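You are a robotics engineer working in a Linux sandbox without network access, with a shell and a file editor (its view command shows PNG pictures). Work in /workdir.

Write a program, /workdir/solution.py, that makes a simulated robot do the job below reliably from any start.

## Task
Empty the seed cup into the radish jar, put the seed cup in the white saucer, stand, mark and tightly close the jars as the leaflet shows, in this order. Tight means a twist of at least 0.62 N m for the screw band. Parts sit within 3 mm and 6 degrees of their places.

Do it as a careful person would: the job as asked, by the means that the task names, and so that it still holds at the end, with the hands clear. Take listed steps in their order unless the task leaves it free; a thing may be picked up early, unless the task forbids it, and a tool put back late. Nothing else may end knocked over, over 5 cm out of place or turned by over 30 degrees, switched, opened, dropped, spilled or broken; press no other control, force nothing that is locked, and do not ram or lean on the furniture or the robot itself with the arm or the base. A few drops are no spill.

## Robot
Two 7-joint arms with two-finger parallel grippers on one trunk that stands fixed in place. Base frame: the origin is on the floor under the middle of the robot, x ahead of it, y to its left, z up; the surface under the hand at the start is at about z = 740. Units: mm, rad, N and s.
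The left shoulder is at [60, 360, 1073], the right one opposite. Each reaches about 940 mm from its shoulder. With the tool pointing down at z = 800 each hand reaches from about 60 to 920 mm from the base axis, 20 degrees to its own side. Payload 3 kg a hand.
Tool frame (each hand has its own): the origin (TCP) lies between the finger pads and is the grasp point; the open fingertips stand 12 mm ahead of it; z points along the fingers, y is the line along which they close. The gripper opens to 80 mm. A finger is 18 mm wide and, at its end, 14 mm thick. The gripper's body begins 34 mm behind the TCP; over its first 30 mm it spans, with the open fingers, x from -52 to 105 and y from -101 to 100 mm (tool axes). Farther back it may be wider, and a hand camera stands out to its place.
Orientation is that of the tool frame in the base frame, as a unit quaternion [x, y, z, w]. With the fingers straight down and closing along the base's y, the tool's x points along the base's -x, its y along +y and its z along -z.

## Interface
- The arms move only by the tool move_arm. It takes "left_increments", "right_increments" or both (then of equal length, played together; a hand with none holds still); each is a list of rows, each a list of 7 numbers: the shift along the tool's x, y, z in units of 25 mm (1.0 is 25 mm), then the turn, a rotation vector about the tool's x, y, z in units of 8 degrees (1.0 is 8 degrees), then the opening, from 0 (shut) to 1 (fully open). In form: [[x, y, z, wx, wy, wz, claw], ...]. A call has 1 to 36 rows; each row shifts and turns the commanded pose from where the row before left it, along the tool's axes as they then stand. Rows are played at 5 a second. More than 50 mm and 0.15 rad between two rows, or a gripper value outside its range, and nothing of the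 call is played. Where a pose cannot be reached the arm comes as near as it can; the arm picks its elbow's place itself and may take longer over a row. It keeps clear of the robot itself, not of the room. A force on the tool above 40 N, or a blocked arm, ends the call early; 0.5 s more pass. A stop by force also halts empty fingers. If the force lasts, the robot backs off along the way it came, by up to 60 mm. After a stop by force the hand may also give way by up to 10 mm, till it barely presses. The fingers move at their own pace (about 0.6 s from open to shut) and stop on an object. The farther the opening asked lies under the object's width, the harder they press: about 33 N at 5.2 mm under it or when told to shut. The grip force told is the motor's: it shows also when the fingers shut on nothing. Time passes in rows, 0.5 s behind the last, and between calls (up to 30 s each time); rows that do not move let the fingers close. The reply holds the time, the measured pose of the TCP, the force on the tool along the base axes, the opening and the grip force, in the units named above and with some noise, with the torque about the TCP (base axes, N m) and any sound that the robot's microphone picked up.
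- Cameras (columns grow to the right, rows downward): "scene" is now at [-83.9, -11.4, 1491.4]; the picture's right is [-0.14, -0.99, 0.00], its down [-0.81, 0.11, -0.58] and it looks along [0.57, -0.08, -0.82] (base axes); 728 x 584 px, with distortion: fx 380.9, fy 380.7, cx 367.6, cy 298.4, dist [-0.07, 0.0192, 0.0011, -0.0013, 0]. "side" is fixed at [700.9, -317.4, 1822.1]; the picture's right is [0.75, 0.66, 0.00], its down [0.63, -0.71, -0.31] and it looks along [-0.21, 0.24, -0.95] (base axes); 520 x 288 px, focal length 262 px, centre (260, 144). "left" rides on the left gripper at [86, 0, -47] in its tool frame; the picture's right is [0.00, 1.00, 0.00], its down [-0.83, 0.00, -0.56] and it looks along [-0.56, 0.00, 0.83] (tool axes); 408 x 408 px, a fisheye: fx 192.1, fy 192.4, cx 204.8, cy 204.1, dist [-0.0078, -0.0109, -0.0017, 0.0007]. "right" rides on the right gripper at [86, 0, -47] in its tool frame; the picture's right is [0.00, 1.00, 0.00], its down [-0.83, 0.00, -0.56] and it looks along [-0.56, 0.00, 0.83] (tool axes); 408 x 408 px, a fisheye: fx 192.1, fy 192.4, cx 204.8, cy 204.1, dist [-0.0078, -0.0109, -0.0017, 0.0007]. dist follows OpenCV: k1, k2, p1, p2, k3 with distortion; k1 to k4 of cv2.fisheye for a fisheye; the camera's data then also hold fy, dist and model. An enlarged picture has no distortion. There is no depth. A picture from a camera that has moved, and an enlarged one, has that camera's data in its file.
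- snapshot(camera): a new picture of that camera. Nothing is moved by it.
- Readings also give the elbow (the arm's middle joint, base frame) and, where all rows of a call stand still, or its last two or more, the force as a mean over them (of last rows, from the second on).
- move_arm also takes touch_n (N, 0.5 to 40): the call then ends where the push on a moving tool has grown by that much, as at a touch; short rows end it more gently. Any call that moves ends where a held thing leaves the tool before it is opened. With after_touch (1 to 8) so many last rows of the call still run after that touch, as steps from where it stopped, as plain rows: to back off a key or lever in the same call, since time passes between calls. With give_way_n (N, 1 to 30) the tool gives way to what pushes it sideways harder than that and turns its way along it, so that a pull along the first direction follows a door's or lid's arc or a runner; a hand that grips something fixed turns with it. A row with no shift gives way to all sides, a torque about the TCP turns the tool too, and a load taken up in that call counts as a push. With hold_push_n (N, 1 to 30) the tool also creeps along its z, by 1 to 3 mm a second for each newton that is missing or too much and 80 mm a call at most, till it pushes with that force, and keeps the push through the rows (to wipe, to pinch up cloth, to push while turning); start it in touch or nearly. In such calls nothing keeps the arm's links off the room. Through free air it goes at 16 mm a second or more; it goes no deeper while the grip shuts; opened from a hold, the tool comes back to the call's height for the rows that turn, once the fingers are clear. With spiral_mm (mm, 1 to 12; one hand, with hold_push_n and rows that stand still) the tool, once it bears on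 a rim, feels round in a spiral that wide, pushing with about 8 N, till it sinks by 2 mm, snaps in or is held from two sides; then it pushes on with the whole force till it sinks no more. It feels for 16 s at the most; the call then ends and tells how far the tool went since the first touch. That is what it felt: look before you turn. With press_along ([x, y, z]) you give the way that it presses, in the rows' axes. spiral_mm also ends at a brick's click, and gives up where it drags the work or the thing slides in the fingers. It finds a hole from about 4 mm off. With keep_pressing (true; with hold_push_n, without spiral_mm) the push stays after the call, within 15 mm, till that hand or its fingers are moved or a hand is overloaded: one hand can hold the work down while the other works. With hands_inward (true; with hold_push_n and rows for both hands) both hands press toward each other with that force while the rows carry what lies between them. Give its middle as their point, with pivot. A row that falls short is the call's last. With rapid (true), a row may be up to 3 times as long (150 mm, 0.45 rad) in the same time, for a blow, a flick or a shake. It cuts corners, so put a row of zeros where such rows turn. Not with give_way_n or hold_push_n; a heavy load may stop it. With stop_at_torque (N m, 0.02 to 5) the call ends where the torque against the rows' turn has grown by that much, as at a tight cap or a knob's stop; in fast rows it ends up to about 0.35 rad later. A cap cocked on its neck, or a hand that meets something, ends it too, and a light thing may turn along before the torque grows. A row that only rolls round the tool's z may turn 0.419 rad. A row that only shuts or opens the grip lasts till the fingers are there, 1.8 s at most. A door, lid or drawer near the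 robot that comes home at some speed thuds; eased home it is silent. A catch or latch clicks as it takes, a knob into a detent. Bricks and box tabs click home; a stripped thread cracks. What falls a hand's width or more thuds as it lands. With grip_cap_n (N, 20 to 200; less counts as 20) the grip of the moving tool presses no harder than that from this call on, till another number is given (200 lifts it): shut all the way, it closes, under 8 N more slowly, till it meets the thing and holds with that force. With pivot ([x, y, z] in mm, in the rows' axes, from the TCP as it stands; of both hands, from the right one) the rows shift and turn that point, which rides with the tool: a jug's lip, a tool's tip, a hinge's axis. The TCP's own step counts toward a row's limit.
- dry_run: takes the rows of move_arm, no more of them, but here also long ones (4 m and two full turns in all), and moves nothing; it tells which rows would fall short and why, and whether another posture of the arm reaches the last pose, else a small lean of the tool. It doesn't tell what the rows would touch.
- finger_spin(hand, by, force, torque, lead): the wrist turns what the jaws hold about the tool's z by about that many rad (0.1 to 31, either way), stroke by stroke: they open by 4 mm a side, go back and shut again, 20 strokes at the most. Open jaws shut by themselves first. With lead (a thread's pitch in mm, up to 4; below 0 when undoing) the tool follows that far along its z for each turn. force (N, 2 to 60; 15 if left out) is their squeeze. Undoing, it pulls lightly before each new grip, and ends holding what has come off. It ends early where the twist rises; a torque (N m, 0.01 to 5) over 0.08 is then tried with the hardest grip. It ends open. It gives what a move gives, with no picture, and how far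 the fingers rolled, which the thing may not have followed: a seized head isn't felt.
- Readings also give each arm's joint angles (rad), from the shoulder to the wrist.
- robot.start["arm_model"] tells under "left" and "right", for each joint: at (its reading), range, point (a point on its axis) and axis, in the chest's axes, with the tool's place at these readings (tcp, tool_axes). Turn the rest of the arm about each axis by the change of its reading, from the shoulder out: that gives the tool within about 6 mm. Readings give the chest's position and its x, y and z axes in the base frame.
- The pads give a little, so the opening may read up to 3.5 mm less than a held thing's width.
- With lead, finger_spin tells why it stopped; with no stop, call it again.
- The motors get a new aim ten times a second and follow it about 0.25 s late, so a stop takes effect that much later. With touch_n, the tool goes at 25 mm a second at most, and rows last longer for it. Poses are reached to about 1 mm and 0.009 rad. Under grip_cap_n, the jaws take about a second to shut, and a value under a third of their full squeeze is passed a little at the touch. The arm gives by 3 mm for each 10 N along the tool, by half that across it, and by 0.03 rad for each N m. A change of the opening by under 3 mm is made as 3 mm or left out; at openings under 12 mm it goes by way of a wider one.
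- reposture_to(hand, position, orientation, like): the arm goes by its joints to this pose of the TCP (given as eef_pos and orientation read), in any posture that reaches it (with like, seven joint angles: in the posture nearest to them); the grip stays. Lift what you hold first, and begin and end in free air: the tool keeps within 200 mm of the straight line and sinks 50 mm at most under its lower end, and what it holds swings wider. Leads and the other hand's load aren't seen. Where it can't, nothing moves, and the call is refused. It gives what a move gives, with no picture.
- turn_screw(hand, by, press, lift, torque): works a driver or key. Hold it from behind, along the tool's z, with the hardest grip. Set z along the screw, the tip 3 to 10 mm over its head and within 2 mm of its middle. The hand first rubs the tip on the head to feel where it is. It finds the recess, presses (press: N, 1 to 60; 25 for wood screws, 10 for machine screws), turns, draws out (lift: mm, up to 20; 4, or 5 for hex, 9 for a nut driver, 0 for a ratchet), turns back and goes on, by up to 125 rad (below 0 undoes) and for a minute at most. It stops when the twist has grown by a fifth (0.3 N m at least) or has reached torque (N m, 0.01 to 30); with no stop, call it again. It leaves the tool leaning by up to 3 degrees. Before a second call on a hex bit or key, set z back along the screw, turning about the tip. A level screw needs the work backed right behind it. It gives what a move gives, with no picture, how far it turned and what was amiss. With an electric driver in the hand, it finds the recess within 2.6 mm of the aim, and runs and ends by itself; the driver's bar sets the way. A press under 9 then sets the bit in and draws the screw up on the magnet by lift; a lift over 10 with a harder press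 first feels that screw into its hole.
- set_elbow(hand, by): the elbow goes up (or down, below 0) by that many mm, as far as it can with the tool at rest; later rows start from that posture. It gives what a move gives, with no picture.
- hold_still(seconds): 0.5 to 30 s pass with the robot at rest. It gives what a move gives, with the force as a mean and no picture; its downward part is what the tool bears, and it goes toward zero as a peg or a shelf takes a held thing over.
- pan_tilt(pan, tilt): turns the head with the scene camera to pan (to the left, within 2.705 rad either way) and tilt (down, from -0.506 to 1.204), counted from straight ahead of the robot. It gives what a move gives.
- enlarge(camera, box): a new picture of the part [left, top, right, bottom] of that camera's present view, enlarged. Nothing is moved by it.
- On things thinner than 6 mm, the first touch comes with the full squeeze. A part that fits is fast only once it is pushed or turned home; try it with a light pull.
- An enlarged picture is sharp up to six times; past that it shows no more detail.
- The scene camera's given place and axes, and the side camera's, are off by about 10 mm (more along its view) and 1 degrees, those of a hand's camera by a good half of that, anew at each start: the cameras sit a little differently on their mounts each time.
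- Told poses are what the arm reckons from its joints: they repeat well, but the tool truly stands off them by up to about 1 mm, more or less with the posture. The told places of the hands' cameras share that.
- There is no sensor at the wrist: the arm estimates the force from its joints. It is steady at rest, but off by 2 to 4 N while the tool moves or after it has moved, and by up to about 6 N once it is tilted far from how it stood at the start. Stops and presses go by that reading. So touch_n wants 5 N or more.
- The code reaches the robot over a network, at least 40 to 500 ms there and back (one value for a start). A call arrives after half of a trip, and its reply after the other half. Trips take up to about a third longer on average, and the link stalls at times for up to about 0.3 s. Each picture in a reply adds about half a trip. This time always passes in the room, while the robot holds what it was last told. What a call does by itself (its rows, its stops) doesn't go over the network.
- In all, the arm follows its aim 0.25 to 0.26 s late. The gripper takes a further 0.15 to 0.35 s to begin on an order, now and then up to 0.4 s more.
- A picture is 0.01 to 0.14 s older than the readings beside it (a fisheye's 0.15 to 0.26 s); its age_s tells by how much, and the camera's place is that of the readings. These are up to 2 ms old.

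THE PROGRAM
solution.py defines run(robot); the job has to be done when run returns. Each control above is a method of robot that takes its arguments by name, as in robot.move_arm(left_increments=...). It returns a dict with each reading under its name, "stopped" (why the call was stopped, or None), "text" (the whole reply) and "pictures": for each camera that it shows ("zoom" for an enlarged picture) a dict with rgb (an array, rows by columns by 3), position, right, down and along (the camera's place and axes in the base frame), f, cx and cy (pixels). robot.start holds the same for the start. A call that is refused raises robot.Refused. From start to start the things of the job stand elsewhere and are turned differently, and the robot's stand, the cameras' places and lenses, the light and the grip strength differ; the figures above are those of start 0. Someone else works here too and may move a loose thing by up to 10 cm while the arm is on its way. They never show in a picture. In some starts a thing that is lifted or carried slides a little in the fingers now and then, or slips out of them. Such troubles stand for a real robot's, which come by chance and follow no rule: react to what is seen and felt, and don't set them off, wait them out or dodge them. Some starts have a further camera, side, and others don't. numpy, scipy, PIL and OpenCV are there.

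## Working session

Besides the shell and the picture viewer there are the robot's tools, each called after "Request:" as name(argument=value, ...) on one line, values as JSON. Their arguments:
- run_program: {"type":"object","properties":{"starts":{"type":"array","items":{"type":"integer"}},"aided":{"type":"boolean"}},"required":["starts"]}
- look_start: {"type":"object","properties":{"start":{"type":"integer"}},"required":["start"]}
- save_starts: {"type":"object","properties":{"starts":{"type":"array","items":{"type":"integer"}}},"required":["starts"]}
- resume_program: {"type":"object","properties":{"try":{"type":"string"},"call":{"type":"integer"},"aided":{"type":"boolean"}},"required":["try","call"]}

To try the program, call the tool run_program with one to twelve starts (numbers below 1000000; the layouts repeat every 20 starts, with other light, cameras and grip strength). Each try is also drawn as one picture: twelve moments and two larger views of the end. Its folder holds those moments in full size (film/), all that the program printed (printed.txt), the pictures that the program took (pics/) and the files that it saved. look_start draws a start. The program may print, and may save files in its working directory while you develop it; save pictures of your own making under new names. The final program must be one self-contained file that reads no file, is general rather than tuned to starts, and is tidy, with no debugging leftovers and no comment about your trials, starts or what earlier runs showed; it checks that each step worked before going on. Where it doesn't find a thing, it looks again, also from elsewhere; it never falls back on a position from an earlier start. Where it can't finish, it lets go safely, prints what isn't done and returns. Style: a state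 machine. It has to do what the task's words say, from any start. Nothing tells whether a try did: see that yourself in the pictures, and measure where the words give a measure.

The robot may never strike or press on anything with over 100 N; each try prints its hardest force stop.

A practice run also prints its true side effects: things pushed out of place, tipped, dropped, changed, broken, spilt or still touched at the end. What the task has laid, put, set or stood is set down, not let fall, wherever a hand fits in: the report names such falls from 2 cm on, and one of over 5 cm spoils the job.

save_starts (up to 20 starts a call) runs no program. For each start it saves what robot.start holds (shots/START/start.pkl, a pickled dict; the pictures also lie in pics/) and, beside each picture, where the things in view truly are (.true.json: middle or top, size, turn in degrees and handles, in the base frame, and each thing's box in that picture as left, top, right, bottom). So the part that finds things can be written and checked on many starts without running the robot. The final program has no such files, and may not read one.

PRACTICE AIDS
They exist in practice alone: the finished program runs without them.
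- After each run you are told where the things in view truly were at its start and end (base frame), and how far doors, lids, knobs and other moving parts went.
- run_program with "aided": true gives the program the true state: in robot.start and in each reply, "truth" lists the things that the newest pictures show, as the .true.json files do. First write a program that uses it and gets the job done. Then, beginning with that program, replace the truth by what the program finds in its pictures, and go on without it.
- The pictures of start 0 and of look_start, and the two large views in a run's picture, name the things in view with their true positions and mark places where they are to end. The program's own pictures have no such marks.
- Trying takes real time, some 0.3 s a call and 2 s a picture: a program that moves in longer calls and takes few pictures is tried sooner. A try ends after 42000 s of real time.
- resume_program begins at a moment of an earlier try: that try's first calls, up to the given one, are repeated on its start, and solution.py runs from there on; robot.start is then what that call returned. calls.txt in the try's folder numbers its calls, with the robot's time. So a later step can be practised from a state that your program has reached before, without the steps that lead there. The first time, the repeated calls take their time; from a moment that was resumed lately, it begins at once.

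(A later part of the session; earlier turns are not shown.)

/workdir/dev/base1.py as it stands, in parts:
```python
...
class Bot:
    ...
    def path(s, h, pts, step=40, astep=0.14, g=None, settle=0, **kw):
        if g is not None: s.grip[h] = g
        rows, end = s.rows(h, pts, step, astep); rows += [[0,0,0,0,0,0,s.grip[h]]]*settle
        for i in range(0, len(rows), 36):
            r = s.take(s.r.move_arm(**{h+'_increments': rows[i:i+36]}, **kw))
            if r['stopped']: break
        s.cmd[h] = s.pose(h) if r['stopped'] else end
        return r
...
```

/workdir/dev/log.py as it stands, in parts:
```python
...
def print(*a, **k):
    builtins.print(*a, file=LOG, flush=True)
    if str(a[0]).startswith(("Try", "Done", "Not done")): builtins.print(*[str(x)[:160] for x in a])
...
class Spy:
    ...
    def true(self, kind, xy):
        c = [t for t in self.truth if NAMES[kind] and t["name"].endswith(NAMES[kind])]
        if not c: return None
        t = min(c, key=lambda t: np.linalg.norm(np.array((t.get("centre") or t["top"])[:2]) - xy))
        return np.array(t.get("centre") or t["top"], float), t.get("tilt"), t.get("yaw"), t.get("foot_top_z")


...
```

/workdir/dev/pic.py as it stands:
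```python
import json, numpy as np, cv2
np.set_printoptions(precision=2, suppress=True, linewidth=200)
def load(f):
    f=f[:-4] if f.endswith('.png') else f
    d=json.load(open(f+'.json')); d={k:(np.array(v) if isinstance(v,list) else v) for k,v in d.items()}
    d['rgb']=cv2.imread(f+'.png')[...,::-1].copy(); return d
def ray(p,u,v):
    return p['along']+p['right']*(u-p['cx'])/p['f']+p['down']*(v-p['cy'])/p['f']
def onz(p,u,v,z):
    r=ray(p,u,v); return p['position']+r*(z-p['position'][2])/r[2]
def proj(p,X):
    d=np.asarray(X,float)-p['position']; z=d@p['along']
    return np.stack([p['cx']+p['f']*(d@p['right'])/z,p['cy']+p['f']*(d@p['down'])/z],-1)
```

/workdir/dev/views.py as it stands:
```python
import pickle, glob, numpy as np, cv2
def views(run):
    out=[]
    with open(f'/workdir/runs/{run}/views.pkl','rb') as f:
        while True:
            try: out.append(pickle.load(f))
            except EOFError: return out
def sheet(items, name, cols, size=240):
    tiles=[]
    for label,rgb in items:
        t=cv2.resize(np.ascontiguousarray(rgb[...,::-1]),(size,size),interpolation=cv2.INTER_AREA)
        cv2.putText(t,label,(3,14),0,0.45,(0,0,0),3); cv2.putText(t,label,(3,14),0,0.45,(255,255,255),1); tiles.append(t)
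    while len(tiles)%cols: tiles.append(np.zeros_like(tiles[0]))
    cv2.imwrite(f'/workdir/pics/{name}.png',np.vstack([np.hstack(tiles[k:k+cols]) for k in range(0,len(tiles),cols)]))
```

```bash
cd /workdir && cut -c1-210 runs/020_start49/log.txt | grep -v "landed" | head -150
```

```text
[0 0s] find the things
[7 8s] set up the left camera
[19 36s]   mount [7.52, -3.82, 7.65, -0.11, -0.15, -0.39]
[19 36s] empty the seed cup into the radish jar
[22 40s]   sight jar h 195 aside 0 score 0.82 [495.3  76.3] moved [-9.3  4.4] dz -2.2 err [-1.7 -0.7] tilt 0
[25 43s]   sight jar h 195 aside 0 score 0.86 [495.2  76.1] moved [-0.2 -0.2] dz 1.5 err [-1.8 -0.9] tilt 0
[28 47s]   sight cup h 196 aside 1 score 0.89 [538.4 324.3] moved [0.4 0.4] dz -0.6 err [-0.6 -0.7] tilt 0
[38 72s]   sight cup h 112 aside 25 score 0.86 [536.8 324.3] moved [-1.6  0. ] dz -0.4 err [-2.2 -0.7] tilt 0
[43 78s]    took cup yaw -105 own [-0.6  0. ] dz -7.3 tilt 0 gap 39.1 grip 17.4
[46 85s]   sight jar h 126 aside 10 score 0.55 [494.4  77.2] moved [-0.8  1.1] dz -6.3 err [-2.6  0.2] tilt 0
[47 85s]   sight cup h 80 aside 26 score 0.87 [485.4  45.9] moved [-1.9 -0.1] dz -0.7 err [-2.6 -1.1] tilt 0
[54 110s]   seed left 0.0
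[54 110s] put the seed cup in the saucer
[57 115s]   sight saucer h 195 aside 1 score 0.92 [560.3 435.5] moved [-0.2  0.2] dz -0.4 err [-0.7 -0.5] tilt None
[63 127s]   sight saucer h 124 aside 27 score 0.71 [559.7 436.9] moved [-0.6  1.3] dz -1.1 err [-1.3  0.9] tilt None
[64 127s]    over cup yaw -150 own [-0.  -0.7] dz -7.2 tilt 0 gap 39.1 grip 17.6
[70 139s]   sight cup h 195 aside 1 score 0.90 [559.3 436. ] moved [-1.   0.4] dz -0.5 err [-0.7 -0. ] tilt 0
[71 139s]   sight saucer h 218 aside 0 score 0.90 [560.2 435.8] moved [ 0.9 -0.2] dz -0.1 err [-0.8 -0.2] tilt None
[71 139s] set up the right camera
[83 158s]   mount [3.07, 1.96, 8.7, -0.4, 0.1, 0.04]
[83 158s] bring the stand within reach
[86 162s] stand the radish jar
[89 166s]   sight jar h 195 aside 0 score 0.86 [495.3  76.1] moved [0.2 0. ] dz 1.6 err [-1.7 -0.9] tilt 0
[95 173s]   sight label h 90 aside 86 score 0.72 [495.5  77.4] moved [0.1 1.3] dz -0.3 err [-1.5  0.4] tilt 0
[100 180s]    took radish jar yaw -135 own [-2.4 -0.4] dz -47.1 tilt 0 gap 48.4 grip 38.8
[103 184s]   sight well h 256 aside 0 score 0.89 [653.4 131.1] moved [-0.5 -0.7] dz -0.6 err None tilt None
[109 194s]    over radish jar yaw -135 own [-2.4 -0.4] dz -46.8 tilt 0 gap 48.4 grip 38.8
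[115 205s]   sight jar h 195 aside 1 score 0.92 [652.9 132.6] moved [-0.5  1.5] dz 0.9 err [-1.1 -1.4] tilt 0
[115 205s] stand the mung jar
[118 209s]   sight jar h 195 aside 1 score 0.84 [715.9 434.2] moved [-9.6 -6.3] dz -3.2 err [-1.1 -0.8] tilt 1
[121 212s]   sight jar h 195 aside 1 score 0.89 [715.9 433.8] moved [ 0.  -0.4] dz 1.8 err [-1.1 -1.2] tilt 1
[127 219s]   sight label h 89 aside 86 score 0.71 [715.9 434.6] moved [-0.   0.9] dz -0.4 err [-1.1 -0.4] tilt 1
[132 226s]    took mung jar yaw -135 own [-1.8  0.1] dz -47.0 tilt 1 gap 47.7 grip 38.9
[135 232s]   sight well h 256 aside 1 score 0.89 [660.7  45.6] moved [-0.  -0.6] dz -0.1 err None tilt None
[141 242s]    over mung jar yaw -120 own [-2.  -0.7] dz -47.8 tilt 0 gap 47.7 grip 38.9
[147 253s]   sight jar h 195 aside 1 score 0.92 [659.6  46.3] moved [-1.1  0.8] dz 1.1 err [-1.4 -0.7] tilt 0
[147 253s] stand the lentil jar
[150 257s]   sight jar h 195 aside 1 score 0.92 [653.1 325. ] moved [-3.3 -2.7] dz 0.7 err [-0.9 -1. ] tilt 0
[156 264s]   sight label h 89 aside 86 score 0.71 [652.9 325.8] moved [-0.1  0.8] dz 0.2 err [-1.1 -0.2] tilt 0
[161 271s]    took lentil jar yaw -120 own [-0.3 -0.2] dz -46.8 tilt 0 gap 49.0 grip 37.8
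[164 277s]   sight well h 256 aside 2 score 0.88 [668.3 -40. ] moved [ 0.8 -0.4] dz -0.2 err None tilt None
[170 287s]    over lentil jar yaw -120 own [-0.9 -0.4] dz -47.1 tilt 0 gap 49.0 grip 38.4
[176 298s]   sight jar h 194 aside 1 score 0.92 [667.3 -40.8] moved [-1.1 -0.8] dz 1.1 err [-1.7 -0.8] tilt 0
[176 298s] put a screen on the radish jar
[180 306s]   sight screen h 194 aside 0 score 0.91 [ 494.8 -175.9] moved [1.1 1.8] dz -0.3 err [-0.2  1.1] tilt 0
[186 316s]   sight screen h 63 aside 80 score 0.13 [ 489.1 -176.2] moved [-5.7 -0.4] dz 2.5 err [ 4.1 29.8] tilt 0
[189 320s]   sight screen h 195 aside 1 score 0.20 [ 502. -159.] moved [ 7.1 16.8] dz 5.5 err [17. 47.] tilt 0
Trying to put a screen on the radish jar: no screen is seen where it was
[196 328s] put a screen on the radish jar
[199 336s]   sight screen h 195 aside 1 score 0.91 [ 494.7 -264.1] moved [ 1.1 -1.1] dz -0.4 err [-0.3  0.9] tilt 0
[205 346s]   sight screen h 63 aside 80 score 0.85 [ 494.8 -263.5] moved [0.  0.6] dz 2.1 err [-0.2  1.5] tilt 0
[210 352s]    took screen yaw 135 own [-0.4 -0. ] dz -11.8 tilt 0 gap 47.4 grip 17.8
[213 358s]   sight jar h 195 aside 0 score 0.91 [653.6 134.6] moved [0.7 2. ] dz 3.4 err [-0.4  0.6] tilt 0
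[217 364s]    over screen yaw 135 own [-0.7  0.1] dz -12.3 tilt 0 gap 47.4 grip 18.2
[223 373s]   sight screen h 194 aside 1 score 0.91 [653.7 135.1] moved [0.1 0.5] dz -0.2 err [-0.3  1.1] tilt 0
[223 373s] put a screen on the mung jar
[226 377s]   sight screen h 195 aside 1 score 0.90 [ 485.5 -205.2] moved [1.  1.3] dz 0.0 err [0.5 0.8] tilt 0
[232 387s]   sight screen h 63 aside 80 score 0.84 [ 484.9 -204.7] moved [-0.7  0.5] dz 2.0 err [-0.1  1.3] tilt 0
[237 393s]    took screen yaw 165 own [0.7 0.7] dz -11.2 tilt 0 gap 47.4 grip 19.1
[240 399s]   sight jar h 194 aside 1 score 0.91 [660.6  48. ] moved [1.  1.7] dz 3.8 err [-0.4  1. ] tilt 0
[244 404s]    over screen yaw 135 own [-0.1  1.1] dz -11.8 tilt 1 gap 47.4 grip 19.5
[250 413s]   sight screen h 195 aside 0 score 0.92 [660.2  48.4] moved [-0.4  0.4] dz 0.1 err [-0.8  1.4] tilt 0
[250 413s] put a screen on the lentil jar
[253 418s]   sight screen h 195 aside 1 score 0.89 [ 524.2 -342.2] moved [-0.9 -0.4] dz -0.3 err [0.2 0.8] tilt 0
[259 428s]   sight screen h 63 aside 81 score 0.84 [ 523.6 -340.7] moved [-0.6  1.4] dz 2.0 err [-0.4  2.3] tilt 0
[264 434s]    took screen yaw 120 own [-0.9  0.3] dz -11.9 tilt 0 gap 47.7 grip 16.9
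[267 440s]   sight jar h 194 aside 1 score 0.90 [668.  -38.5] moved [0.8 2.3] dz 3.9 err [-1.   1.5] tilt 0
[273 448s]    over screen yaw 120 own [-1.   0.2] dz -11.6 tilt 0 gap 47.7 grip 17.0
[279 456s]   sight screen h 196 aside 0 score 0.92 [669.1 -37.4] moved [1.  1.1] dz 0.3 err [-0.9  1.6] tilt 0
[279 456s] put a band on the radish jar
[282 460s]   sight band h 195 aside 0 score 0.88 [ 589.7 -176. ] moved [1.4 0.6] dz 0.3 err [-0.3  1. ] tilt 0
[288 470s]   sight band h 62 aside 80 score 0.75 [ 590.  -175.8] moved [0.4 0.2] dz 3.1 err [0.  1.2] tilt 0
[293 477s]    took band yaw 105 own [-1.   0.6] dz -7.8 tilt 0 gap 55.5 grip 0.5
[296 483s]   sight screen h 193 aside 1 score 0.91 [653.4 134.9] moved [-0.3 -0.1] dz 0.2 err [-0.6  0.9] tilt 0
[302 490s]    over band yaw 220 own [0.4 0.5] dz -7.6 tilt 1 gap 54.9 grip 38.9
Trying to put a band on the radish jar: the band stops 12 mm over its seat
[404 624s]    over band yaw 105 own [-0.8  0.7] dz -7.7 tilt 0 gap 54.9 grip 39.2
[411 637s] put a band on the radish jar
[414 644s]   sight band h 195 aside 0 score 0.86 [ 589.5 -175.8] moved [-0.2  0.2] dz 0.4 err [-0.5  1.2] tilt 0
[420 654s]   sight band h 62 aside 80 score 0.77 [ 590.  -175.7] moved [0.6 0.1] dz 3.1 err [0.  1.3] tilt 0
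[425 660s]    took band yaw 75 own [-1.1  0.4] dz -8.1 tilt 0 gap 54.9 grip 39.8
[428 668s]   sight screen h 197 aside 1 score 0.92 [655.2 134.5] moved [ 1.8 -0.4] dz 0.6 err [-0.8  0.5] tilt 0
[434 674s]    over band yaw 220 own [0.2 0.4] dz -8.7 tilt 0 gap 54.9 grip 38.9
[450 704s]   stroke 852.0 848.4 True
[460 722s]   stroke 848.4 846.0 True
[470 741s]   stroke 846.0 846.0 False
[473 744s]   sight band h 189 aside 2 score 0.88 [655.6 133.4] moved [ 0.8 -0.5] dz 0.3 err [-0.4  0.4] tilt 0
[473 744s] put a band on the mung jar
[476 748s]   sight band h 187 aside 4 score 0.91 [ 650. -262.] moved [-0.6  1.5] dz 0.8 err [0. 1.] tilt 0
[482 758s]   sight band h 62 aside 79 score 0.63 [ 648.7 -262.1] moved [-1.3 -0.1] dz 2.8 err [-1.3  0.9] tilt 0
[487 765s]    took band yaw 180 own [-0.5  0.8] dz -7.5 tilt 0 gap 55.2 grip 38.9
[490 770s]   sight screen h 194 aside 1 score 0.92 [660.4  48.3] moved [ 0.2 -0.1] dz -0.0 err [-0.6  1.3] tilt 0
[495 776s]    over band yaw 214 own [ 0.1 -0.3] dz -7.9 tilt 0 gap 55.2 grip 39.6
[501 792s]   stroke 852.0 848.2 True
[511 810s]   stroke 848.2 846.0 True
[521 828s]   stroke 846.0 846.0 False
[524 831s]   sight band h 189 aside 1 score 0.88 [660.3  47.4] moved [0.2 0.2] dz 0.6 err [0.3 0.4] tilt 0
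[524 831s] put a band on the lentil jar
[527 836s]   sight band h 189 aside 2 score 0.90 [ 645.4 -365.4] moved [-0.   0.1] dz 0.8 err [0.4 0.6] tilt 0
[533 846s]   sight band h 63 aside 80 score 0.79 [ 644.6 -365.2] moved [-0.9  0.2] dz 2.9 err [-0.4  0.8] tilt 0
[538 852s]    took band yaw 180 own [-0.3  0.9] dz -6.9 tilt 0 gap 54.9 grip 38.7
[541 858s]   sight screen h 193 aside 0 score 0.92 [669.2 -37.6] moved [ 0.2 -0.2] dz 0.5 err [0.2 0.4] tilt 0
[547 864s]    over band yaw 208 own [-0.3  0.5] dz -7.8 tilt 0 gap 54.9 grip 39.2
[558 888s]   stroke 852.0 846.7 True
[568 906s]   stroke 846.7 846.0 True
[577 923s]   stroke 846.0 846.0 True
[587 942s]   stroke 846.0 846.0 False
[590 944s]   sight band h 190 aside 1 score 0.88 [669.5 -36.4] moved [-1.   1.1] dz 0.4 err [-0.5  0.6] tilt 0
[590 944s] mark the radish jar
[593 948s]   sight slot h 189 aside 0 score 0.30 [603.  125.2] moved [ 5.  -2.2] dz 11.3 err None tilt None
Trying to mark the radish jar: no slot is seen where it was
[599 958s] mark the radish jar
[602 966s]   sight slot h 194 aside 1 score 0.46 [601.8 154.8] moved [ 3.8 27.3] dz -151.9 err None tilt None
[605 968s]   sight slot h 194 aside 1 score 0.32 [605.2 162.1] moved [3.4 7.3] dz 5.9 err None tilt None
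Trying to mark the radish jar: no slot is seen where it was
[610 976s] mark the radish jar
[613 984s]   sight slot h 194 aside 1 score 0.29 [605.1 129.3] moved [7.  1.9] dz -25.9 err None tilt None
Trying to mark the radish jar: no slot is seen where it was
[618 990s] mark the radish jar
[621 998s]   sight slot h 194 aside 1 score 0.30 [605.3 129.3] moved [7.2 1.8] dz -35.0 err None tilt None
Trying to mark the radish jar: no slot is seen where it was
[626 1005s] mark the radish jar
[629 1013s]   sight slot h 193 aside 2 score 0.32 [605.  134.4] moved [6.9 6.9] dz -37.3 err None tilt None
Trying to mark the radish jar: no slot is seen where it was
Not done: mark the radish jar; mark the mung jar; mark the lentil jar; tighten the radish jar; stand the radish jar back; tighten the mung jar; stand the mung jar back; tighten the lentil jar; stand the lentil 
[632 1020s] end
```

```bash
cd /workdir && python3 - <<'E'
import sys; sys.path.insert(0,'dev')
from views import *
v=views('020_start49')
s=[(f"{x['n']} {x.get('kind')}",x['pic']['rgb']) for x in v if x.get('kind')=='slot']
for x in v:
    if x.get('kind')=='slot': print(x['n'],x['xy'],x['turn'],x['goal'],[ (t['name'],t.get('centre') or t.get('top'),t.get('yaw')) for t in x['truth'] if 'stand' in t['name']])
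sheet(s,'slot49',3,300)
E
ls runs/020_start49/ runs/020_start49/film
```

```text
593 [598.06001857 127.43367783] 4.549691595785296 [527.31523783  89.79785885 928.18061617 210.           0.        ] [('wooden jar stand', [676.0, 48.0, 757.0], 95.0)]
602 [598.06001857 127.43367783] 4.549691595785296 [560.42419959 198.17845856 928.18061617 120.           0.        ] [('wooden jar stand', [676.0, 48.0, 757.0], 95.0)]
605 [601.81203825 154.77491166] 3.32377828022898 [547.14853212 213.36825572 928.18061617 135.           0.        ] [('wooden jar stand', [676.0, 48.0, 757.0], 95.0)]
613 [598.06001857 127.43367783] 4.549691595785296 [560.42419959 198.17845856 928.18061617 120.           0.        ] [('wooden jar stand', [676.0, 48.0, 757.0], 95.0)]
621 [598.06001857 127.43367783] 4.549691595785296 [560.42419959 198.17845856 928.18061617 120.           0.        ] [('wooden jar stand', [676.0, 48.0, 757.0], 95.0)]
629 [598.06001857 127.43367783] 4.549691595785296 [560.42419959 198.17845856 928.18061617 120.           0.        ] [('wooden jar stand', [676.0, 48.0, 757.0], 95.0)]
runs/020_start49/:
calls.txt
film
film.png
log.txt
pics
printed.txt
solution.py
views.pkl

runs/020_start49/film:
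00_0s.png
01_46s.png
02_76s.png
03_124s.png
04_176s.png
05_252s.png
06_319s.png
07_443s.png
08_609s.png
09_797s.png
10_888s.png
11_1020s.png
```

View /workdir/pics/slot49.png

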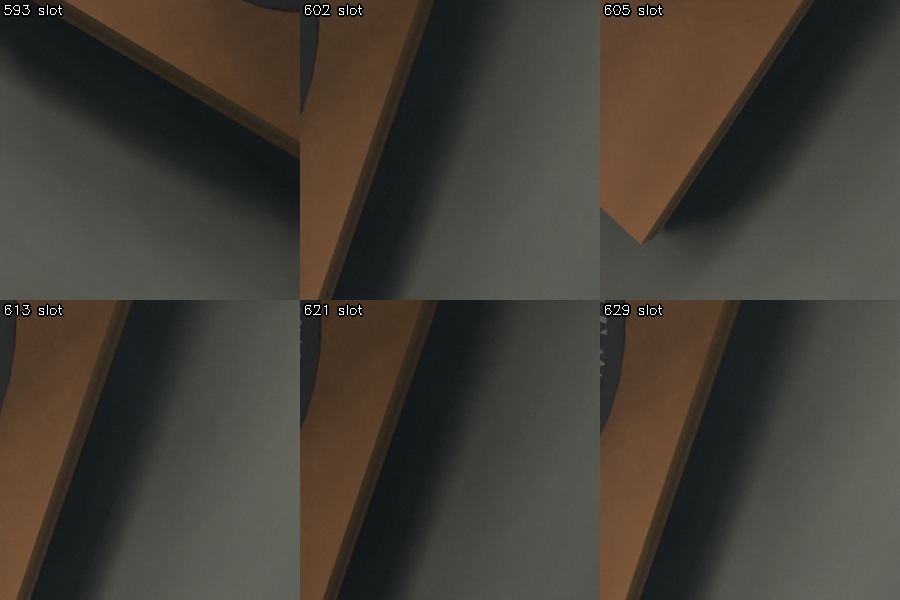

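```bash
cd /workdir && cat dev/fake.py | head -80; ls dev; python3 - <<'E'
import json,glob
for k in range(20):
    t=json.load(open(glob.glob(f'/workdir/shots/{k}/pics/*scene.true.json')[0]))
    t=t if isinstance(t,list) else t.get('things',t)
    s=[x for x in t if 'stand' in x['name']]
    print(k,[{a:b for a,b in x.items() if a not in('box','name')} for x in s])
E
```

```text
"""Kinematic stand-in: checks planning only. usage: fake.py layouts [jitter seed]"""
import sys, pickle, time, io, contextlib; sys.path.insert(0,'/workdir')
import solution as S
from solution import *
LAY = pickle.load(open('/workdir/dev/lay.pkl','rb'))
class Fake:
    class Refused(Exception): pass
    def __init__(s, n):
        s.start = pickle.load(open(f'/workdir/shots/{n}/start.pkl','rb')); s.t = 0; s.calls = 0; s.spare = 9; s.tw = 0
        s.arm = {h: Arm(s.start, h) for h in ('left','right')}; s.q = {h: np.array(s.start[h+'_joint angles']) for h in s.arm}
        s.cmd = {h: (np.array(s.start[h+'_eef_pos']), Rotation.from_quat(s.start[h+'_orientation']).as_matrix()) for h in s.arm}; s.gap = dict(left=80., right=80.); s.width = {}
    def reply(s):
        r = dict(stopped=None, text=''); s.calls += 1
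        for h in s.arm:
            p, R = s.cmd[h]; r.update({h+'_eef_pos': p, h+'_orientation': Rotation.from_matrix(R).as_quat(), h+'_joint angles': s.q[h], h+'_contact_force': [0,0,0], h+'_moment': [0,0,s.tw*(1 if h=='right' else -1)], h+'_finger_gap': s.gap[h]})
        return r
    def move_arm(s, left_increments=None, right_increments=None, **kw):
        for h, rows in (('left', left_increments), ('right', right_increments)):
            if not rows: continue
            assert len(rows) <= 36; p, R = s.cmd[h]; P = []
            for r in rows:
                r = np.array(r); a = np.linalg.norm(r[3:6])*np.radians(8)
                assert np.linalg.norm(r[:3])*25 <= 50 and (a <= 0.15 or (a <= 0.419 and not r[[0,1,2,3,4]].any())), r
                p = p + R @ r[:3]*25; R = R @ Rotation.from_rotvec(r[3:6]*8, degrees=True).as_matrix()
                P.append([*p, bearing(R[:,1])-90, np.degrees(np.arctan2(-R[2,0], -R[2,2]))])
                if s.gap['left'] == 56.5: s.tw += r[5]*0.15
            tr, _, miss = s.arm[h].follow(s.q[h], np.array([P])); s.q[h] = tr[0,-1]; s.cmd[h] = (p, R); s.t += len(rows)*0.2+0.7
            sp = np.minimum(tr-s.arm[h].limits[:,0], s.arm[h].limits[:,1]-tr)
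            if sp.min() < 0.08 or miss.max() > 12: print('   LIMIT', s.state, h, np.round(P[-1]), sp.min((0,1)).round(2), miss.max().round())
            s.gap[h] = rows[-1][6]*80 if rows[-1][6] else (56.5 if P[-1][4] > 88 else s.width[h])

        return s.reply()
    def reposture_to(s, hand, position, orientation, like):
        s.cmd[hand] = (np.array(position), Rotation.from_quat(orientation).as_matrix()); R = s.cmd[hand][1]
        s.q[hand] = s.arm[hand].follow(np.array(like), np.array([[[*position, bearing(R[:,1])-90, 0]]*5]))[0][0,-1]; s.t += 2; return s.reply()
    def hold_still(s, seconds): s.t += seconds; return s.reply()
def jitter(L, seed):
    import copy; L = copy.deepcopy(L); rng = np.random.default_rng(seed)
    items = [(L,'cup',20), (L,'saucer',47)] + [(L['jars'],k,29) for k in SEEDS] + [(L['screens'],k,25) for k in range(3)] + [(L['bands'],k,28) for k in range(3)]
    for d, k, r in [items[i] for i in rng.permutation(len(items))[:6]]:
        for _ in range(50):
            xy = np.array(d[k]) + rng.uniform(30,100)*heading(rng.uniform(0,360)); st = Thing('stand', *L['stand']); ok = room(lifted(xy[None], 741), st.blocks() + Thing('leaflet', *L['leaflet']).blocks()[:1] + Thing('band board', *L['band board']).blocks()[-1:]).min() > r+12
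            ok &= all(np.linalg.norm(xy-e[j]) > r+q+12 for e, j, q in items if (e is not d or j != k)) and xy[0] > L['band board'][0][0]-165
            for b in ('jar board', 'band board'):
                o = (abs(Thing(b, *L[b]).own(xy)) - BOARD_HALF).max(); ok &= abs(o) > r-2
            if ok: d[k] = xy; break
    return L
class FakeJob(Job):
    def look_round(s):
        s.park_both(); sc, L = s.scene, s.L
        if sc.known: return
        for t in sc.fixtures + [sc.stand]: t.xy, t.turn = np.array(L[t.kind][0], float), L[t.kind][1]; sc.known.append(t)
        for t, xy in [(sc.saucer, L['saucer']), (sc.cup, L['cup'])] + [x for k, n in enumerate(SEEDS) for x in ((sc.jars[n], L['jars'][n]), (sc.markers[n], L['markers'][n]), (sc.screens[n], L['screens'][k]), (sc.bands[n], L['bands'][k]))]:
            t.xy = np.array(xy, float); t.foot = sc.ground(t.xy, t); t.turn = L['band board'][1] if t.kind == 'marker' else 0.; sc.known.append(t)
    def calibrate(s, hand): pass
    def sight(s, hand, kind, xy, z, turn=None, within=8.): return 1, xy, turn, z
    def seed_left(s, hand): return 0
    def locate_stand(s, hand): s.hover(hand, s.scene.stand.xy, STAND_TOP+100); s.scene.stand.measured = True
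    def lower(s, hand, way, slack=0, pitch=None): hand.go(way[-1])
    def take(s, hand, thing, way):
        s.robot.width[hand.name] = GRIP[thing.kind][1]; s.notes.append(f'{thing}:{way[-1,3]:.0f}' + (f'/{way[-1,4]:.0f}' if way[-1,4] else '')); super().take(hand, thing, way)
def trial(n, seed=None):
    r = Fake(n); j = FakeJob(r); j.L = LAY[n] if seed is None else jitter(LAY[n], seed*100+n); j.notes = []; t0 = time.time()
    def wrapped(name, f):
        def g(): r.state = name; f()
        return g
    j.states = [(a, wrapped(a, b)) for a, b in j.states]
    out = io.StringIO()
    with contextlib.redirect_stdout(out): j.run()
    lines = [l[:130] for l in dict.fromkeys(out.getvalue().split('\n')) if l.startswith(('Try', 'Done', '   LIMIT'))]; lines = lines[:1] + lines[1:][-1:]
    st = j.scene.stand; print(n, f'{r.t:.0f}s {r.calls} calls cpu {time.time()-t0:.0f}', 'stand', j.L['stand'], '->', st.xy.round(), round(st.turn), j.notes[:-15], *lines, flush=True)
if __name__ == '__main__':
    for n in eval(sys.argv[1]): trial(n, int(sys.argv[2]) if len(sys.argv) > 2 else None)
def diag(arm, joints, ways, costs, shape, blocks, margin=5):
    poses = subdivide(ways, 25, 8); track, links, miss = arm.follow(joints, poses)
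    sp = np.minimum(track - arm.limits[:, 0], arm.limits[:, 1] - track).min(1); f = lambda v: ' '.join(f'{x:4.0f}' for x in v)
    forearm = links[:, :, :1] + np.linspace(0, 0.6, 4)[:, None] * np.diff(links, axis=2); forearm = forearm[..., None, :] + 60 * np.vstack([np.eye(3), -np.eye(3)])
    for k, v in dict(yaw=ways[:,-1,3], stretch=arm.stretch(ways).max(1), clear=hand_room(poses[:,5:], shape, blocks).min(1), spare=100*sp.min(1), which=sp.argmin(1)+1, miss=miss.max(1), jump=100*np.abs(np.diff(track, axis=1)).max((1, 2)), arm=room(forearm, blocks).min((1,2,3))).items(): print(f'{k:8}', f(v))
    print(); return iter([])
def setup(n, seed=None):
base0.py
base1.py
e1.py
e2.py
e3.py
e4.py
edit.py
fake.py
ff.sh
kin.py
lay.pkl
layouts.py
log.py
mklay.py
pic.py
res.py
t1.py
t2.py
t3.py
t4.py
t5.py
t6.py
t7.py
views.py
0 [{'centre': [697.0, -4.0, 757.0], 'size': [264.0, 112.0, 34.0], 'yaw': -82.0, 'tilt': 0, 'foot_top_z': [740.0, 774.0]}]
1 [{'centre': [615.0, -37.0, 757.0], 'size': [264.0, 112.0, 34.0], 'yaw': 14.0, 'tilt': 0, 'foot_top_z': [740.0, 774.0]}]
2 [{'centre': [617.0, 8.0, 757.0], 'size': [264.0, 112.0, 34.0], 'yaw': -89.0, 'tilt': 0, 'foot_top_z': [740.0, 774.0]}]
3 [{'centre': [572.0, 3.0, 757.0], 'size': [264.0, 112.0, 34.0], 'yaw': -180.0, 'tilt': 0, 'foot_top_z': [740.0, 774.0]}]
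4 [{'centre': [620.0, 46.0, 757.0], 'size': [264.0, 112.0, 34.0], 'yaw': 153.0, 'tilt': 0, 'foot_top_z': [740.0, 774.0]}]
5 [{'centre': [556.0, -97.0, 757.0], 'size': [264.0, 112.0, 34.0], 'yaw': -180.0, 'tilt': 0, 'foot_top_z': [740.0, 774.0]}]
6 [{'centre': [683.0, -16.0, 757.0], 'size': [264.0, 112.0, 34.0], 'yaw': -93.0, 'tilt': 0, 'foot_top_z': [740.0, 774.0]}]
7 [{'centre': [601.0, -6.0, 757.0], 'size': [264.0, 112.0, 34.0], 'yaw': 51.0, 'tilt': 0, 'foot_top_z': [740.0, 774.0]}]
8 [{'centre': [794.0, 59.0, 757.0], 'size': [264.0, 112.0, 34.0], 'yaw': 6.0, 'tilt': 0, 'foot_top_z': [740.0, 774.0]}]
9 [{'centre': [676.0, 48.0, 757.0], 'size': [264.0, 112.0, 34.0], 'yaw': 95.0, 'tilt': 0, 'foot_top_z': [740.0, 774.0]}]
10 [{'centre': [709.0, -9.0, 757.0], 'size': [264.0, 112.0, 34.0], 'yaw': -64.0, 'tilt': 0, 'foot_top_z': [740.0, 774.0]}]
11 [{'centre': [643.0, -5.0, 757.0], 'size': [264.0, 112.0, 34.0], 'yaw': -106.0, 'tilt': 0, 'foot_top_z': [740.0, 774.0]}]
12 [{'centre': [614.0, 45.0, 757.0], 'size': [264.0, 112.0, 34.0], 'yaw': -85.0, 'tilt': 0, 'foot_top_z': [740.0, 774.0]}]
13 [{'centre': [776.0, 0.0, 757.0], 'size': [264.0, 112.0, 34.0], 'yaw': 153.0, 'tilt': 0, 'foot_top_z': [740.0, 774.0]}]
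14 [{'centre': [613.0, 60.0, 757.0], 'size': [264.0, 112.0, 34.0], 'yaw': -8.0, 'tilt': 0, 'foot_top_z': [740.0, 774.0]}]
15 [{'centre': [552.0, -12.0, 757.0], 'size': [264.0, 112.0, 34.0], 'yaw': -2.0, 'tilt': 0, 'foot_top_z': [740.0, 774.0]}]
16 [{'centre': [705.0, 46.0, 757.0], 'size': [264.0, 112.0, 34.0], 'yaw': 86.0, 'tilt': 0, 'foot_top_z': [740.0, 774.0]}]
17 [{'centre': [712.0, 35.0, 757.0], 'size': [264.0, 112.0, 34.0], 'yaw': -94.0, 'tilt': 0, 'foot_top_z': [740.0, 774.0]}]
18 [{'centre': [728.0, 39.0, 757.0], 'size': [264.0, 112.0, 34.0], 'yaw': -91.0, 'tilt': 0, 'foot_top_z': [740.0, 774.0]}]
19 [{'centre': [598.0, -81.0, 757.0], 'size': [264.0, 112.0, 34.0], 'yaw': 157.0, 'tilt': 0, 'foot_top_z': [740.0, 774.0]}]
```

View /workdir/runs/020_start49/film/11_1020s.png

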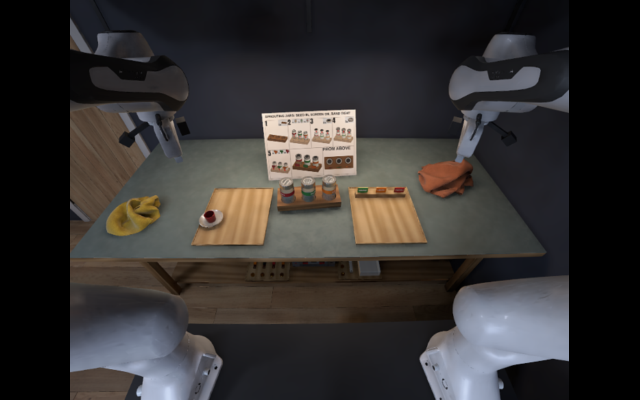

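```bash
cd /workdir && cat dev/mklay.py; cat dev/t7.py | head -40; python3 - <<'E'
import pickle
L=pickle.load(open('/workdir/dev/lay.pkl','rb'))
for k in range(20): print(k,L[k]['stand'])
E
ls shots/9 shots/9/pics
```

```text
import sys, pickle; sys.path.insert(0,'/workdir'); sys.path.insert(0,'/workdir/dev')
from solution import *
import layouts
out = {}
for s in range(20):
    st = pickle.load(open(f'shots/{s}/start.pkl','rb')); p = dict(st['pictures']['scene'])
    K = np.array([[p['f'],0,p['cx']],[0,p['fy'],p['cy']],[0,0,1]]); p['rgb'] = cv2.undistort(p['rgb'], K, np.array(p['dist'], float))
    sv = Survey([View(p)]); T = layouts.things(s); by = lambda n: [t for t in T if t['name'] == n]
    stand = by('wooden jar stand')[0]; sc, xy, turn = sv.stand(); d = np.array(stand['centre'][:2]) - xy
    tt = stand['yaw'] + 90; tt = wrap(tt if abs(wrap(tt - turn)) < 90 else tt + 180)
    m = by('lentil marker')[0]; L = {'stand': (stand['centre'][:2], tt), 'band board': (np.array(m['centre'][:2]) - 100*heading(m['yaw']+90), m['yaw']+90)}
    b = sv.board(1); L['jar board'] = (b[1]+d, b[2]); l = sv.leaflet(); L['leaflet'] = (l[1]+d, l[2])
    if by('jar board'): L['jar board'] = (by('jar board')[0]['centre'][:2], by('jar board')[0]['yaw']+90)
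    L['saucer'] = by('cup saucer')[0]['top'][:2]; L['cup'] = by('seed cup')[0]['centre'][:2] if by('seed cup') else None
    L['jars'] = {k: by(k+' jar')[0]['centre'][:2] for k in SEEDS}; L['markers'] = {k: by(k+' marker')[0]['centre'][:2] for k in SEEDS}
    L['screens'] = [t['centre'][:2] for t in by('sprouting screen')]; L['bands'] = [t['centre'][:2] for t in by('screw band')]
    out[s] = L; print(s, round(sc,2), tt, round(turn), d, 'jb', round(b[0],2), b[1]+d, b[2], 'leaf', round(l[0],2), l[1]+d, l[2], L['cup'], len(L['screens']), len(L['bands']), flush=True)
pickle.dump(out, open('dev/lay.pkl','wb'))
import sys, json; sys.path.insert(0,'/workdir'); sys.path.insert(0,'/workdir/dev')
from solution import *
import pic
for n in (419, 422):
    p = pic.load(f'runs/014_start2/pics/{n}_zoom.png'); v = View(p).corrected(np.array([6.71, 4.8, 7.25, -0.5, 0.08, 0.03]))
    print(Closeup(v.without_shading(), np.array([788., -427]), 45).fit(794, TOP_VIEW['marker'], 2., 18))
0 ([697.0, -4.0], 8.0)
1 ([615.0, -37.0], 104.0)
2 ([617.0, 8.0], 1.0)
3 ([572.0, 3.0], -90.0)
4 ([620.0, 46.0], 63.0)
5 ([556.0, -97.0], -90.0)
6 ([683.0, -16.0], -3.0)
7 ([601.0, -6.0], -39.0)
8 ([794.0, 59.0], 96.0)
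9 ([676.0, 48.0], 5.0)
10 ([709.0, -9.0], 26.0)
11 ([643.0, -5.0], -16.0)
12 ([614.0, 45.0], 5.0)
13 ([776.0, 0.0], 63.0)
14 ([613.0, 60.0], 82.0)
15 ([552.0, -12.0], 88.0)
16 ([705.0, 46.0], -4.0)
17 ([712.0, 35.0], -4.0)
18 ([728.0, 39.0], -1.0)
19 ([598.0, -81.0], -113.0)
shots/9:
pics
start.pkl

shots/9/pics:
000_left.json
000_left.png
000_left.true.json
000_right.json
000_right.png
000_right.true.json
000_scene.json
000_scene.png
000_scene.true.json
000_side.json
000_side.png
000_side.true.json
```

```bash
cd /workdir
python3 - <<'E'
import sys,json,glob,cv2,numpy as np
sys.path.insert(0,'dev')
from views import sheet
items=[]
for k in (4,7,9,13,16,19,0,12):
    t=json.load(open(f'shots/{k}/pics/000_scene.true.json'))
    t=t if isinstance(t,list) else t.get('things',t)
    s=[x for x in t if 'stand' in x['name']][0]
    l,tp,r,b=s['box']; cx,cy=int((l+r)/2),int((tp+b)/2)
    im=cv2.imread(f'shots/{k}/pics/000_scene.png')[...,::-1]
    items.append((f"{k} yaw+90={s['yaw']+90}",cv2.resize(im[cy-65:cy+65,cx-65:cx+65],(300,300),interpolation=cv2.INTER_CUBIC)))
sheet(items,'stands',4,300)
E
```

```text
(no output)
```

View /workdir/pics/stands.png

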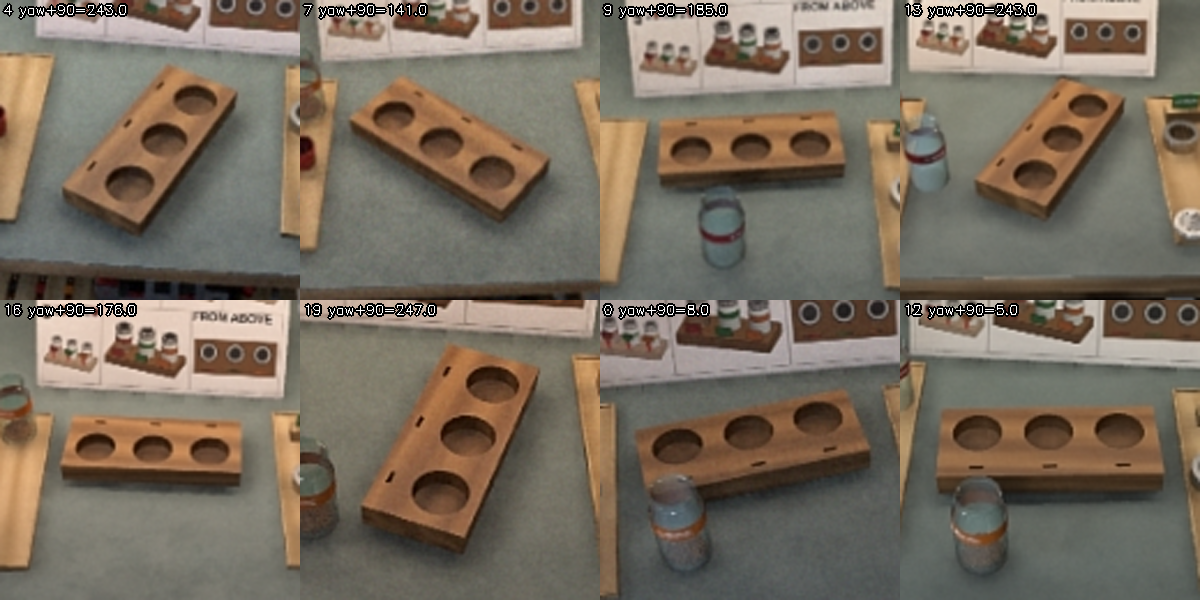

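```bash
cd /workdir && ls runs | tr '\n' ' '; for r in runs/02[1-5]_*; do echo "== $r"; cut -c1-190 $r/printed.txt | head -24; done; sed -n 420,440p runs/020_start53/calls.txt | cut -c1-260
```

```text
002_start0 003_start0 004_start12 005_start2 006_start2 007_start0 008_start2 009_start2 010_start2 011_start2 012_start2 013_start20 013_start21 013_start22 013_start23 014_start2 015_start40 015_start41 015_start43 015_start44 016_start43 017_start44 018_start43 019_start45 019_start46 019_start47 019_start48 020_start49 020_start50 020_start51 020_start52 020_start53 020_start54 021_start53 022_start53 023_start53 024_start53 025_start53 == runs/021_start53
t: 864.9
left_eef_pos: [500.0, 400.6, 1119.1]
left_orientation: [0.499, 0.867, 0.001, 0.0]
left_contact_force: [-0.6, 0.2, -2.3]
left_moment: [-0.05, -0.09, 0.23]
left_finger_gap: 59.5
left_finger_force: 0.0
left_joint angles: [0.408, -0.398, -0.447, 2.32, -0.183, 1.189, -0.986]
left_elbow: [24.9, 414.1, 1393.0]
right_eef_pos: [698.4, 87.3, 881.6]
right_orientation: [0.953, 0.302, -0.002, -0.002]
right_contact_force: [-2.0, -2.5, 2.3]
right_moment: [0.26, -0.17, 0.05]
right_finger_gap: 69.1
right_finger_force: 0.0
right_joint angles: [0.332, 1.058, 0.506, 1.0, -0.466, 1.189, -2.971]
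right_elbow: [340.9, -221.0, 1165.0]
right joints allow a turn about the tool's z of: [5.411, -0.698]
chest position: [0.0, 0.0, 1073.0]
chest axes: [[1.0, 0.0, 0.0], [0.0, 1.0, 0.0], [0.0, 0.0, 1.0]]
head pan, tilt: [0.0, 0.799]
stopped in row 4 (right hand): the force on the tool changed by as much as was asked; the commanded pose now lies on the row's line, as far along as the tool got
now
   None
== runs/022_start53
start [699.2, 86.6, 859.5] F [-1.5, -0.8, 7.8] M [-0.11, -0.03, 0.14] gap 55.0 32.1  jar [699.0, 87.0, 805.0] t1 band [699.0, 87.0, 857.0] t1 None
open [699.4, 86.5, 859.3] F [-0.6, -0.1, 0.3] M [0.01, -0.19, 0.18] gap 68.8 0.0  jar [697.0, 83.0, 806.0] t3 band [695.0, 81.0, 858.0] t3 None
rest [699.4, 86.6, 859.3] F [-0.7, -0.1, 0.4] M [0.03, -0.17, 0.17] gap 68.8 0.1  jar [697.0, 83.0, 806.0] t3 band [695.0, 81.0, 858.0] t3 None
up10 [698.8, 87.2, 864.2] F [1.5, -2.0, -1.8] M [0.23, -0.29, 0.09] gap 68.8 0.1  jar [697.0, 84.0, 810.0] t3 band [695.0, 82.0, 862.0] t3 None
up20 [698.3, 86.7, 874.2] F [0.0, -1.7, -1.1] M [0.2, -0.29, -0.04] gap 68.8 0.1  jar [696.0, 83.0, 820.0] t3 band [695.0, 81.0, 872.0] t3 None
== runs/023_start53
open [699.4, 86.5, 859.3] F [-0.9, -0.6, 0.6] M [0.11, -0.21, 0.14] gap 68.8 0.0  jar [697.0, 83.0, 806.0] t3 y-57.0 band [695.0, 81.0, 858.0] t3 y41.0 
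relax [699.0, 86.5, 859.3] F [0.5, -1.1, 3.1] M [0.0, -0.15, 0.13] gap 68.8 0.0  jar [697.0, 83.0, 806.0] t3 y-57.0 band [695.0, 81.0, 858.0] t3 y41.0 
roll-16 [698.5, 87.6, 859.2] F [0.0, -1.5, 5.0] M [0.0, -0.26, 0.15] gap 69.0 0.0  jar [697.0, 84.0, 806.0] t4 y-54.0 band [696.0, 81.0, 858.0] t4 y57.0 
roll+16 [698.2, 86.6, 859.4] F [0.5, -1.8, 2.3] M [0.08, -0.27, -0.03] gap 69.0 0.0  jar [697.0, 83.0, 806.0] t3 y-59.0 band [694.0, 81.0, 858.0] t3 y42.0 
open80 [698.4, 86.5, 858.6] F [-0.4, -1.0, 1.8] M [0.08, -0.22, 0.03] gap 80.0 0.1  jar [695.0, 82.0, 807.0] t7 y-59.0 band [691.0, 77.0, 859.0] t7 y41.0 
open69 [698.7, 86.5, 859.4] F [-0.9, -0.7, 1.7] M [0.08, -0.16, -0.01] gap 68.8 0.1  jar [697.0, 84.0, 806.0] t3 y-60.0 band [695.0, 81.0, 858.0] t3 y41.0 
down [698.6, 86.7, 859.3] F [-0.3, -0.7, 8.5] M [-0.13, 0.06, 0.01] gap 68.8 0.1  jar [697.0, 84.0, 806.0] t3 y-60.0 band [695.0, 82.0, 858.0] t3 y41.0 
down [699.1, 86.8, 859.1] F [-1.7, -0.9, 16.1] M [-0.42, 0.15, 0.1] gap 69.0 0.6  jar [697.0, 84.0, 806.0] t3 y-60.0 band [695.0, 82.0, 858.0] t3 y41.0 
down [699.2, 87.0, 859.0] F [-2.3, -1.3, 22.1] M [-0.56, 0.3, 0.11] gap 69.1 0.9  jar [697.0, 84.0, 806.0] t3 y-60.0 band [695.0, 82.0, 858.0] t3 y41.0 
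== runs/024_start53
open [699.4, 86.5, 859.3] F [-0.9, -0.6, 0.6] gap 68.8 0.0  jar [697.0, 83.0, 806.0] t3 y-57.0 band [695.0, 81.0, 858.0] t3 y41.0 
undone 60 [699.1, 87.2, 860.2] F [-1.3, -0.1, 0.6] gap 68.8 0.1  jar [701.0, 83.0, 806.0] t3 y-55.0 band [702.0, 81.0, 858.0] t3 y101.0 
undone 60 [699.2, 86.8, 861.0] F [-1.1, -1.4, 0.3] gap 68.8 0.0  jar [703.0, 87.0, 806.0] t3 y-55.0 band [706.0, 86.0, 859.0] t3 y161.0 
undone 60 [698.8, 86.9, 861.7] F [-3.1, -2.5, 0.8] gap 68.8 0.1  jar [701.0, 89.0, 806.0] t4 y-51.0 band [703.0, 92.0, 860.0] t4 y-139.0 
undone 60 [698.9, 86.9, 862.0] F [-0.7, -3.3, 0.9] gap 68.8 0.1  jar [699.0, 89.0, 806.0] t4 y-38.0 band [697.0, 93.0, 861.0] t4 y-78.0 
== runs/025_start53
open [699.4  86.6 859.3] F [-1.5 -0.4  0.6] Mz 0.1 gap 68.8 band in hand [ 0.37 -7.12  1.28] 3 
pushed [700.   88.2 859. ] F [-2.4 -2.8 31.2] Mz 0.08 gap 69.3 band in hand [ 0.29 -6.54  2.05] 2 
relaxed [698.9  86.7 859.1] F [ 0.3 -2.3  3.8] Mz -0.01 gap 69.0 band in hand [-0.09 -6.91  1.11] 3 
station [ 620.    -0.1 1084.6] F [-0.8 -0.9  0. ] Mz 0.03 gap 55.0 band in hand [-0.1  -0.03  2.6 ] 1 
56.9
open69 [ 617.7    0.8 1084.4] F [-6.8 -2.7 -0.6] Mz 0.1 gap 68.1 band in hand [ 0.51 -6.4   2.39] 2 
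open80 [ 614.7    1.  1083.6] F [-7.3 -3.1 -0.1] Mz 0.12 gap 78.3 band in hand [  0.08 -11.7    1.53] 2 
open62 [ 616.8    0.3 1084.4] F [-0.7 -2.8  2.3] Mz 0.09 gap 62.2 band in hand [ 0.16 -3.28  2.39] 1 
roll [ 618.7    0.5 1084.2] F [-4.3 -1.5  1.3] Mz 0.05 gap 61.8 band in hand [ 0.59 -3.58  2.19] 1 
open72 [ 617.8    1.4 1084.2] F [-8.2 -2.4  1.1] Mz -0.06 gap 70.6 band in hand [ 0.48 -7.59  2.15] 2 
420 832.2 s move_arm
421 834.2 s move_arm
422 835.5 s move_arm
423 839.1 s move_arm
424 840.2 s move_arm
425 841.3 s move_arm
426 842.4 s move_arm
427 844.6 s move_arm
428 846.6 s move_arm
429 848.6 s move_arm
430 852.6 s move_arm
431 854.6 s move_arm
432 856.1 s move_arm
433 859.6 s move_arm
434 860.8 s move_arm
435 862.0 s move_arm
436 863.1 s move_arm
437 864.9 s move_arm
438 866.4 s move_arm
439 868.0 s move_arm
440 869.8 s reposture_to
```

```bash
cd /workdir && cat dev/pic.py; for r in runs/019_* runs/020_* runs/018_* runs/015_*; do echo $r $(grep -A1 "bring the stand" $r/log.txt | head -2 | cut -c1-40 | tr '\n' ' '); done; ls runs/020_start49/pics | head -30
```

```text
import json, numpy as np, cv2
np.set_printoptions(precision=2, suppress=True, linewidth=200)
def load(f):
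    f=f[:-4] if f.endswith('.png') else f
    d=json.load(open(f+'.json')); d={k:(np.array(v) if isinstance(v,list) else v) for k,v in d.items()}
    d['rgb']=cv2.imread(f+'.png')[...,::-1].copy(); return d
def ray(p,u,v):
    return p['along']+p['right']*(u-p['cx'])/p['f']+p['down']*(v-p['cy'])/p['f']
def onz(p,u,v,z):
    r=ray(p,u,v); return p['position']+r*(z-p['position'][2])/r[2]
def proj(p,X):
    d=np.asarray(X,float)-p['position']; z=d@p['along']
    return np.stack([p['cx']+p['f']*(d@p['right'])/z,p['cy']+p['f']*(d@p['down'])/z],-1)
runs/019_start45 Not done: empty the seed cup into the ra [314 886s] end
runs/019_start46 [124 230s] bring the stand within reach [143] stopped: stopped in row 5 (left
runs/019_start47 [204 520s] bring the stand within reach [226 577s] landed [0.4 0.6 5. ]
runs/019_start48 [109 252s] bring the stand within reach [121 292s] sight jar h 194 aside 1 sco
runs/020_start49 [83 158s] bring the stand within reach [86 162s] stand the radish jar
runs/020_start50 [103 194s] bring the stand within reach [127 252s] landed [0.1 0.3 0.7]
runs/020_start51 [80 141s] bring the stand within reach [104 193s] landed [ 0.2 -0.4 0.3]
runs/020_start52 [81 148s] bring the stand within reach [105 200s] landed [0.6 0.3 0.5]
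runs/020_start53 [82 178s] bring the stand within reach [101] stopped: stopped in row 4 (left
runs/020_start54 [171 297s] bring the stand within reach [174 301s] stand the radish jar
runs/018_start43
runs/015_start40 [64 126s] bring the stand within reach [75 142s] took stand [-171.8 0. ]
runs/015_start41 [62 120s] bring the stand within reach [75 140s] took stand [-75.9 0. ] tr
runs/015_start43 [61 118s] bring the stand within reach [73 146s] took stand [-89.3 0. ] tr
runs/015_start44 [79 135s] bring the stand within reach [91 156s] took stand [-116.9 0. ]
000_left.json
000_left.png
000_right.json
000_right.png
000_scene.json
000_scene.png
000_side.json
000_side.png
006_scene.json
006_scene.png
007_zoom.json
007_zoom.png
008_zoom.json
008_zoom.png
012_zoom.json
012_zoom.png
015_zoom.json
015_zoom.png
019_zoom.json
019_zoom.png
022_zoom.json
022_zoom.png
026_zoom.json
026_zoom.png
029_zoom.json
029_zoom.png
033_zoom.json
033_zoom.png
037_zoom.json
037_zoom.pnggrep: runs/018_start43/log.txt: No such file or directory
```

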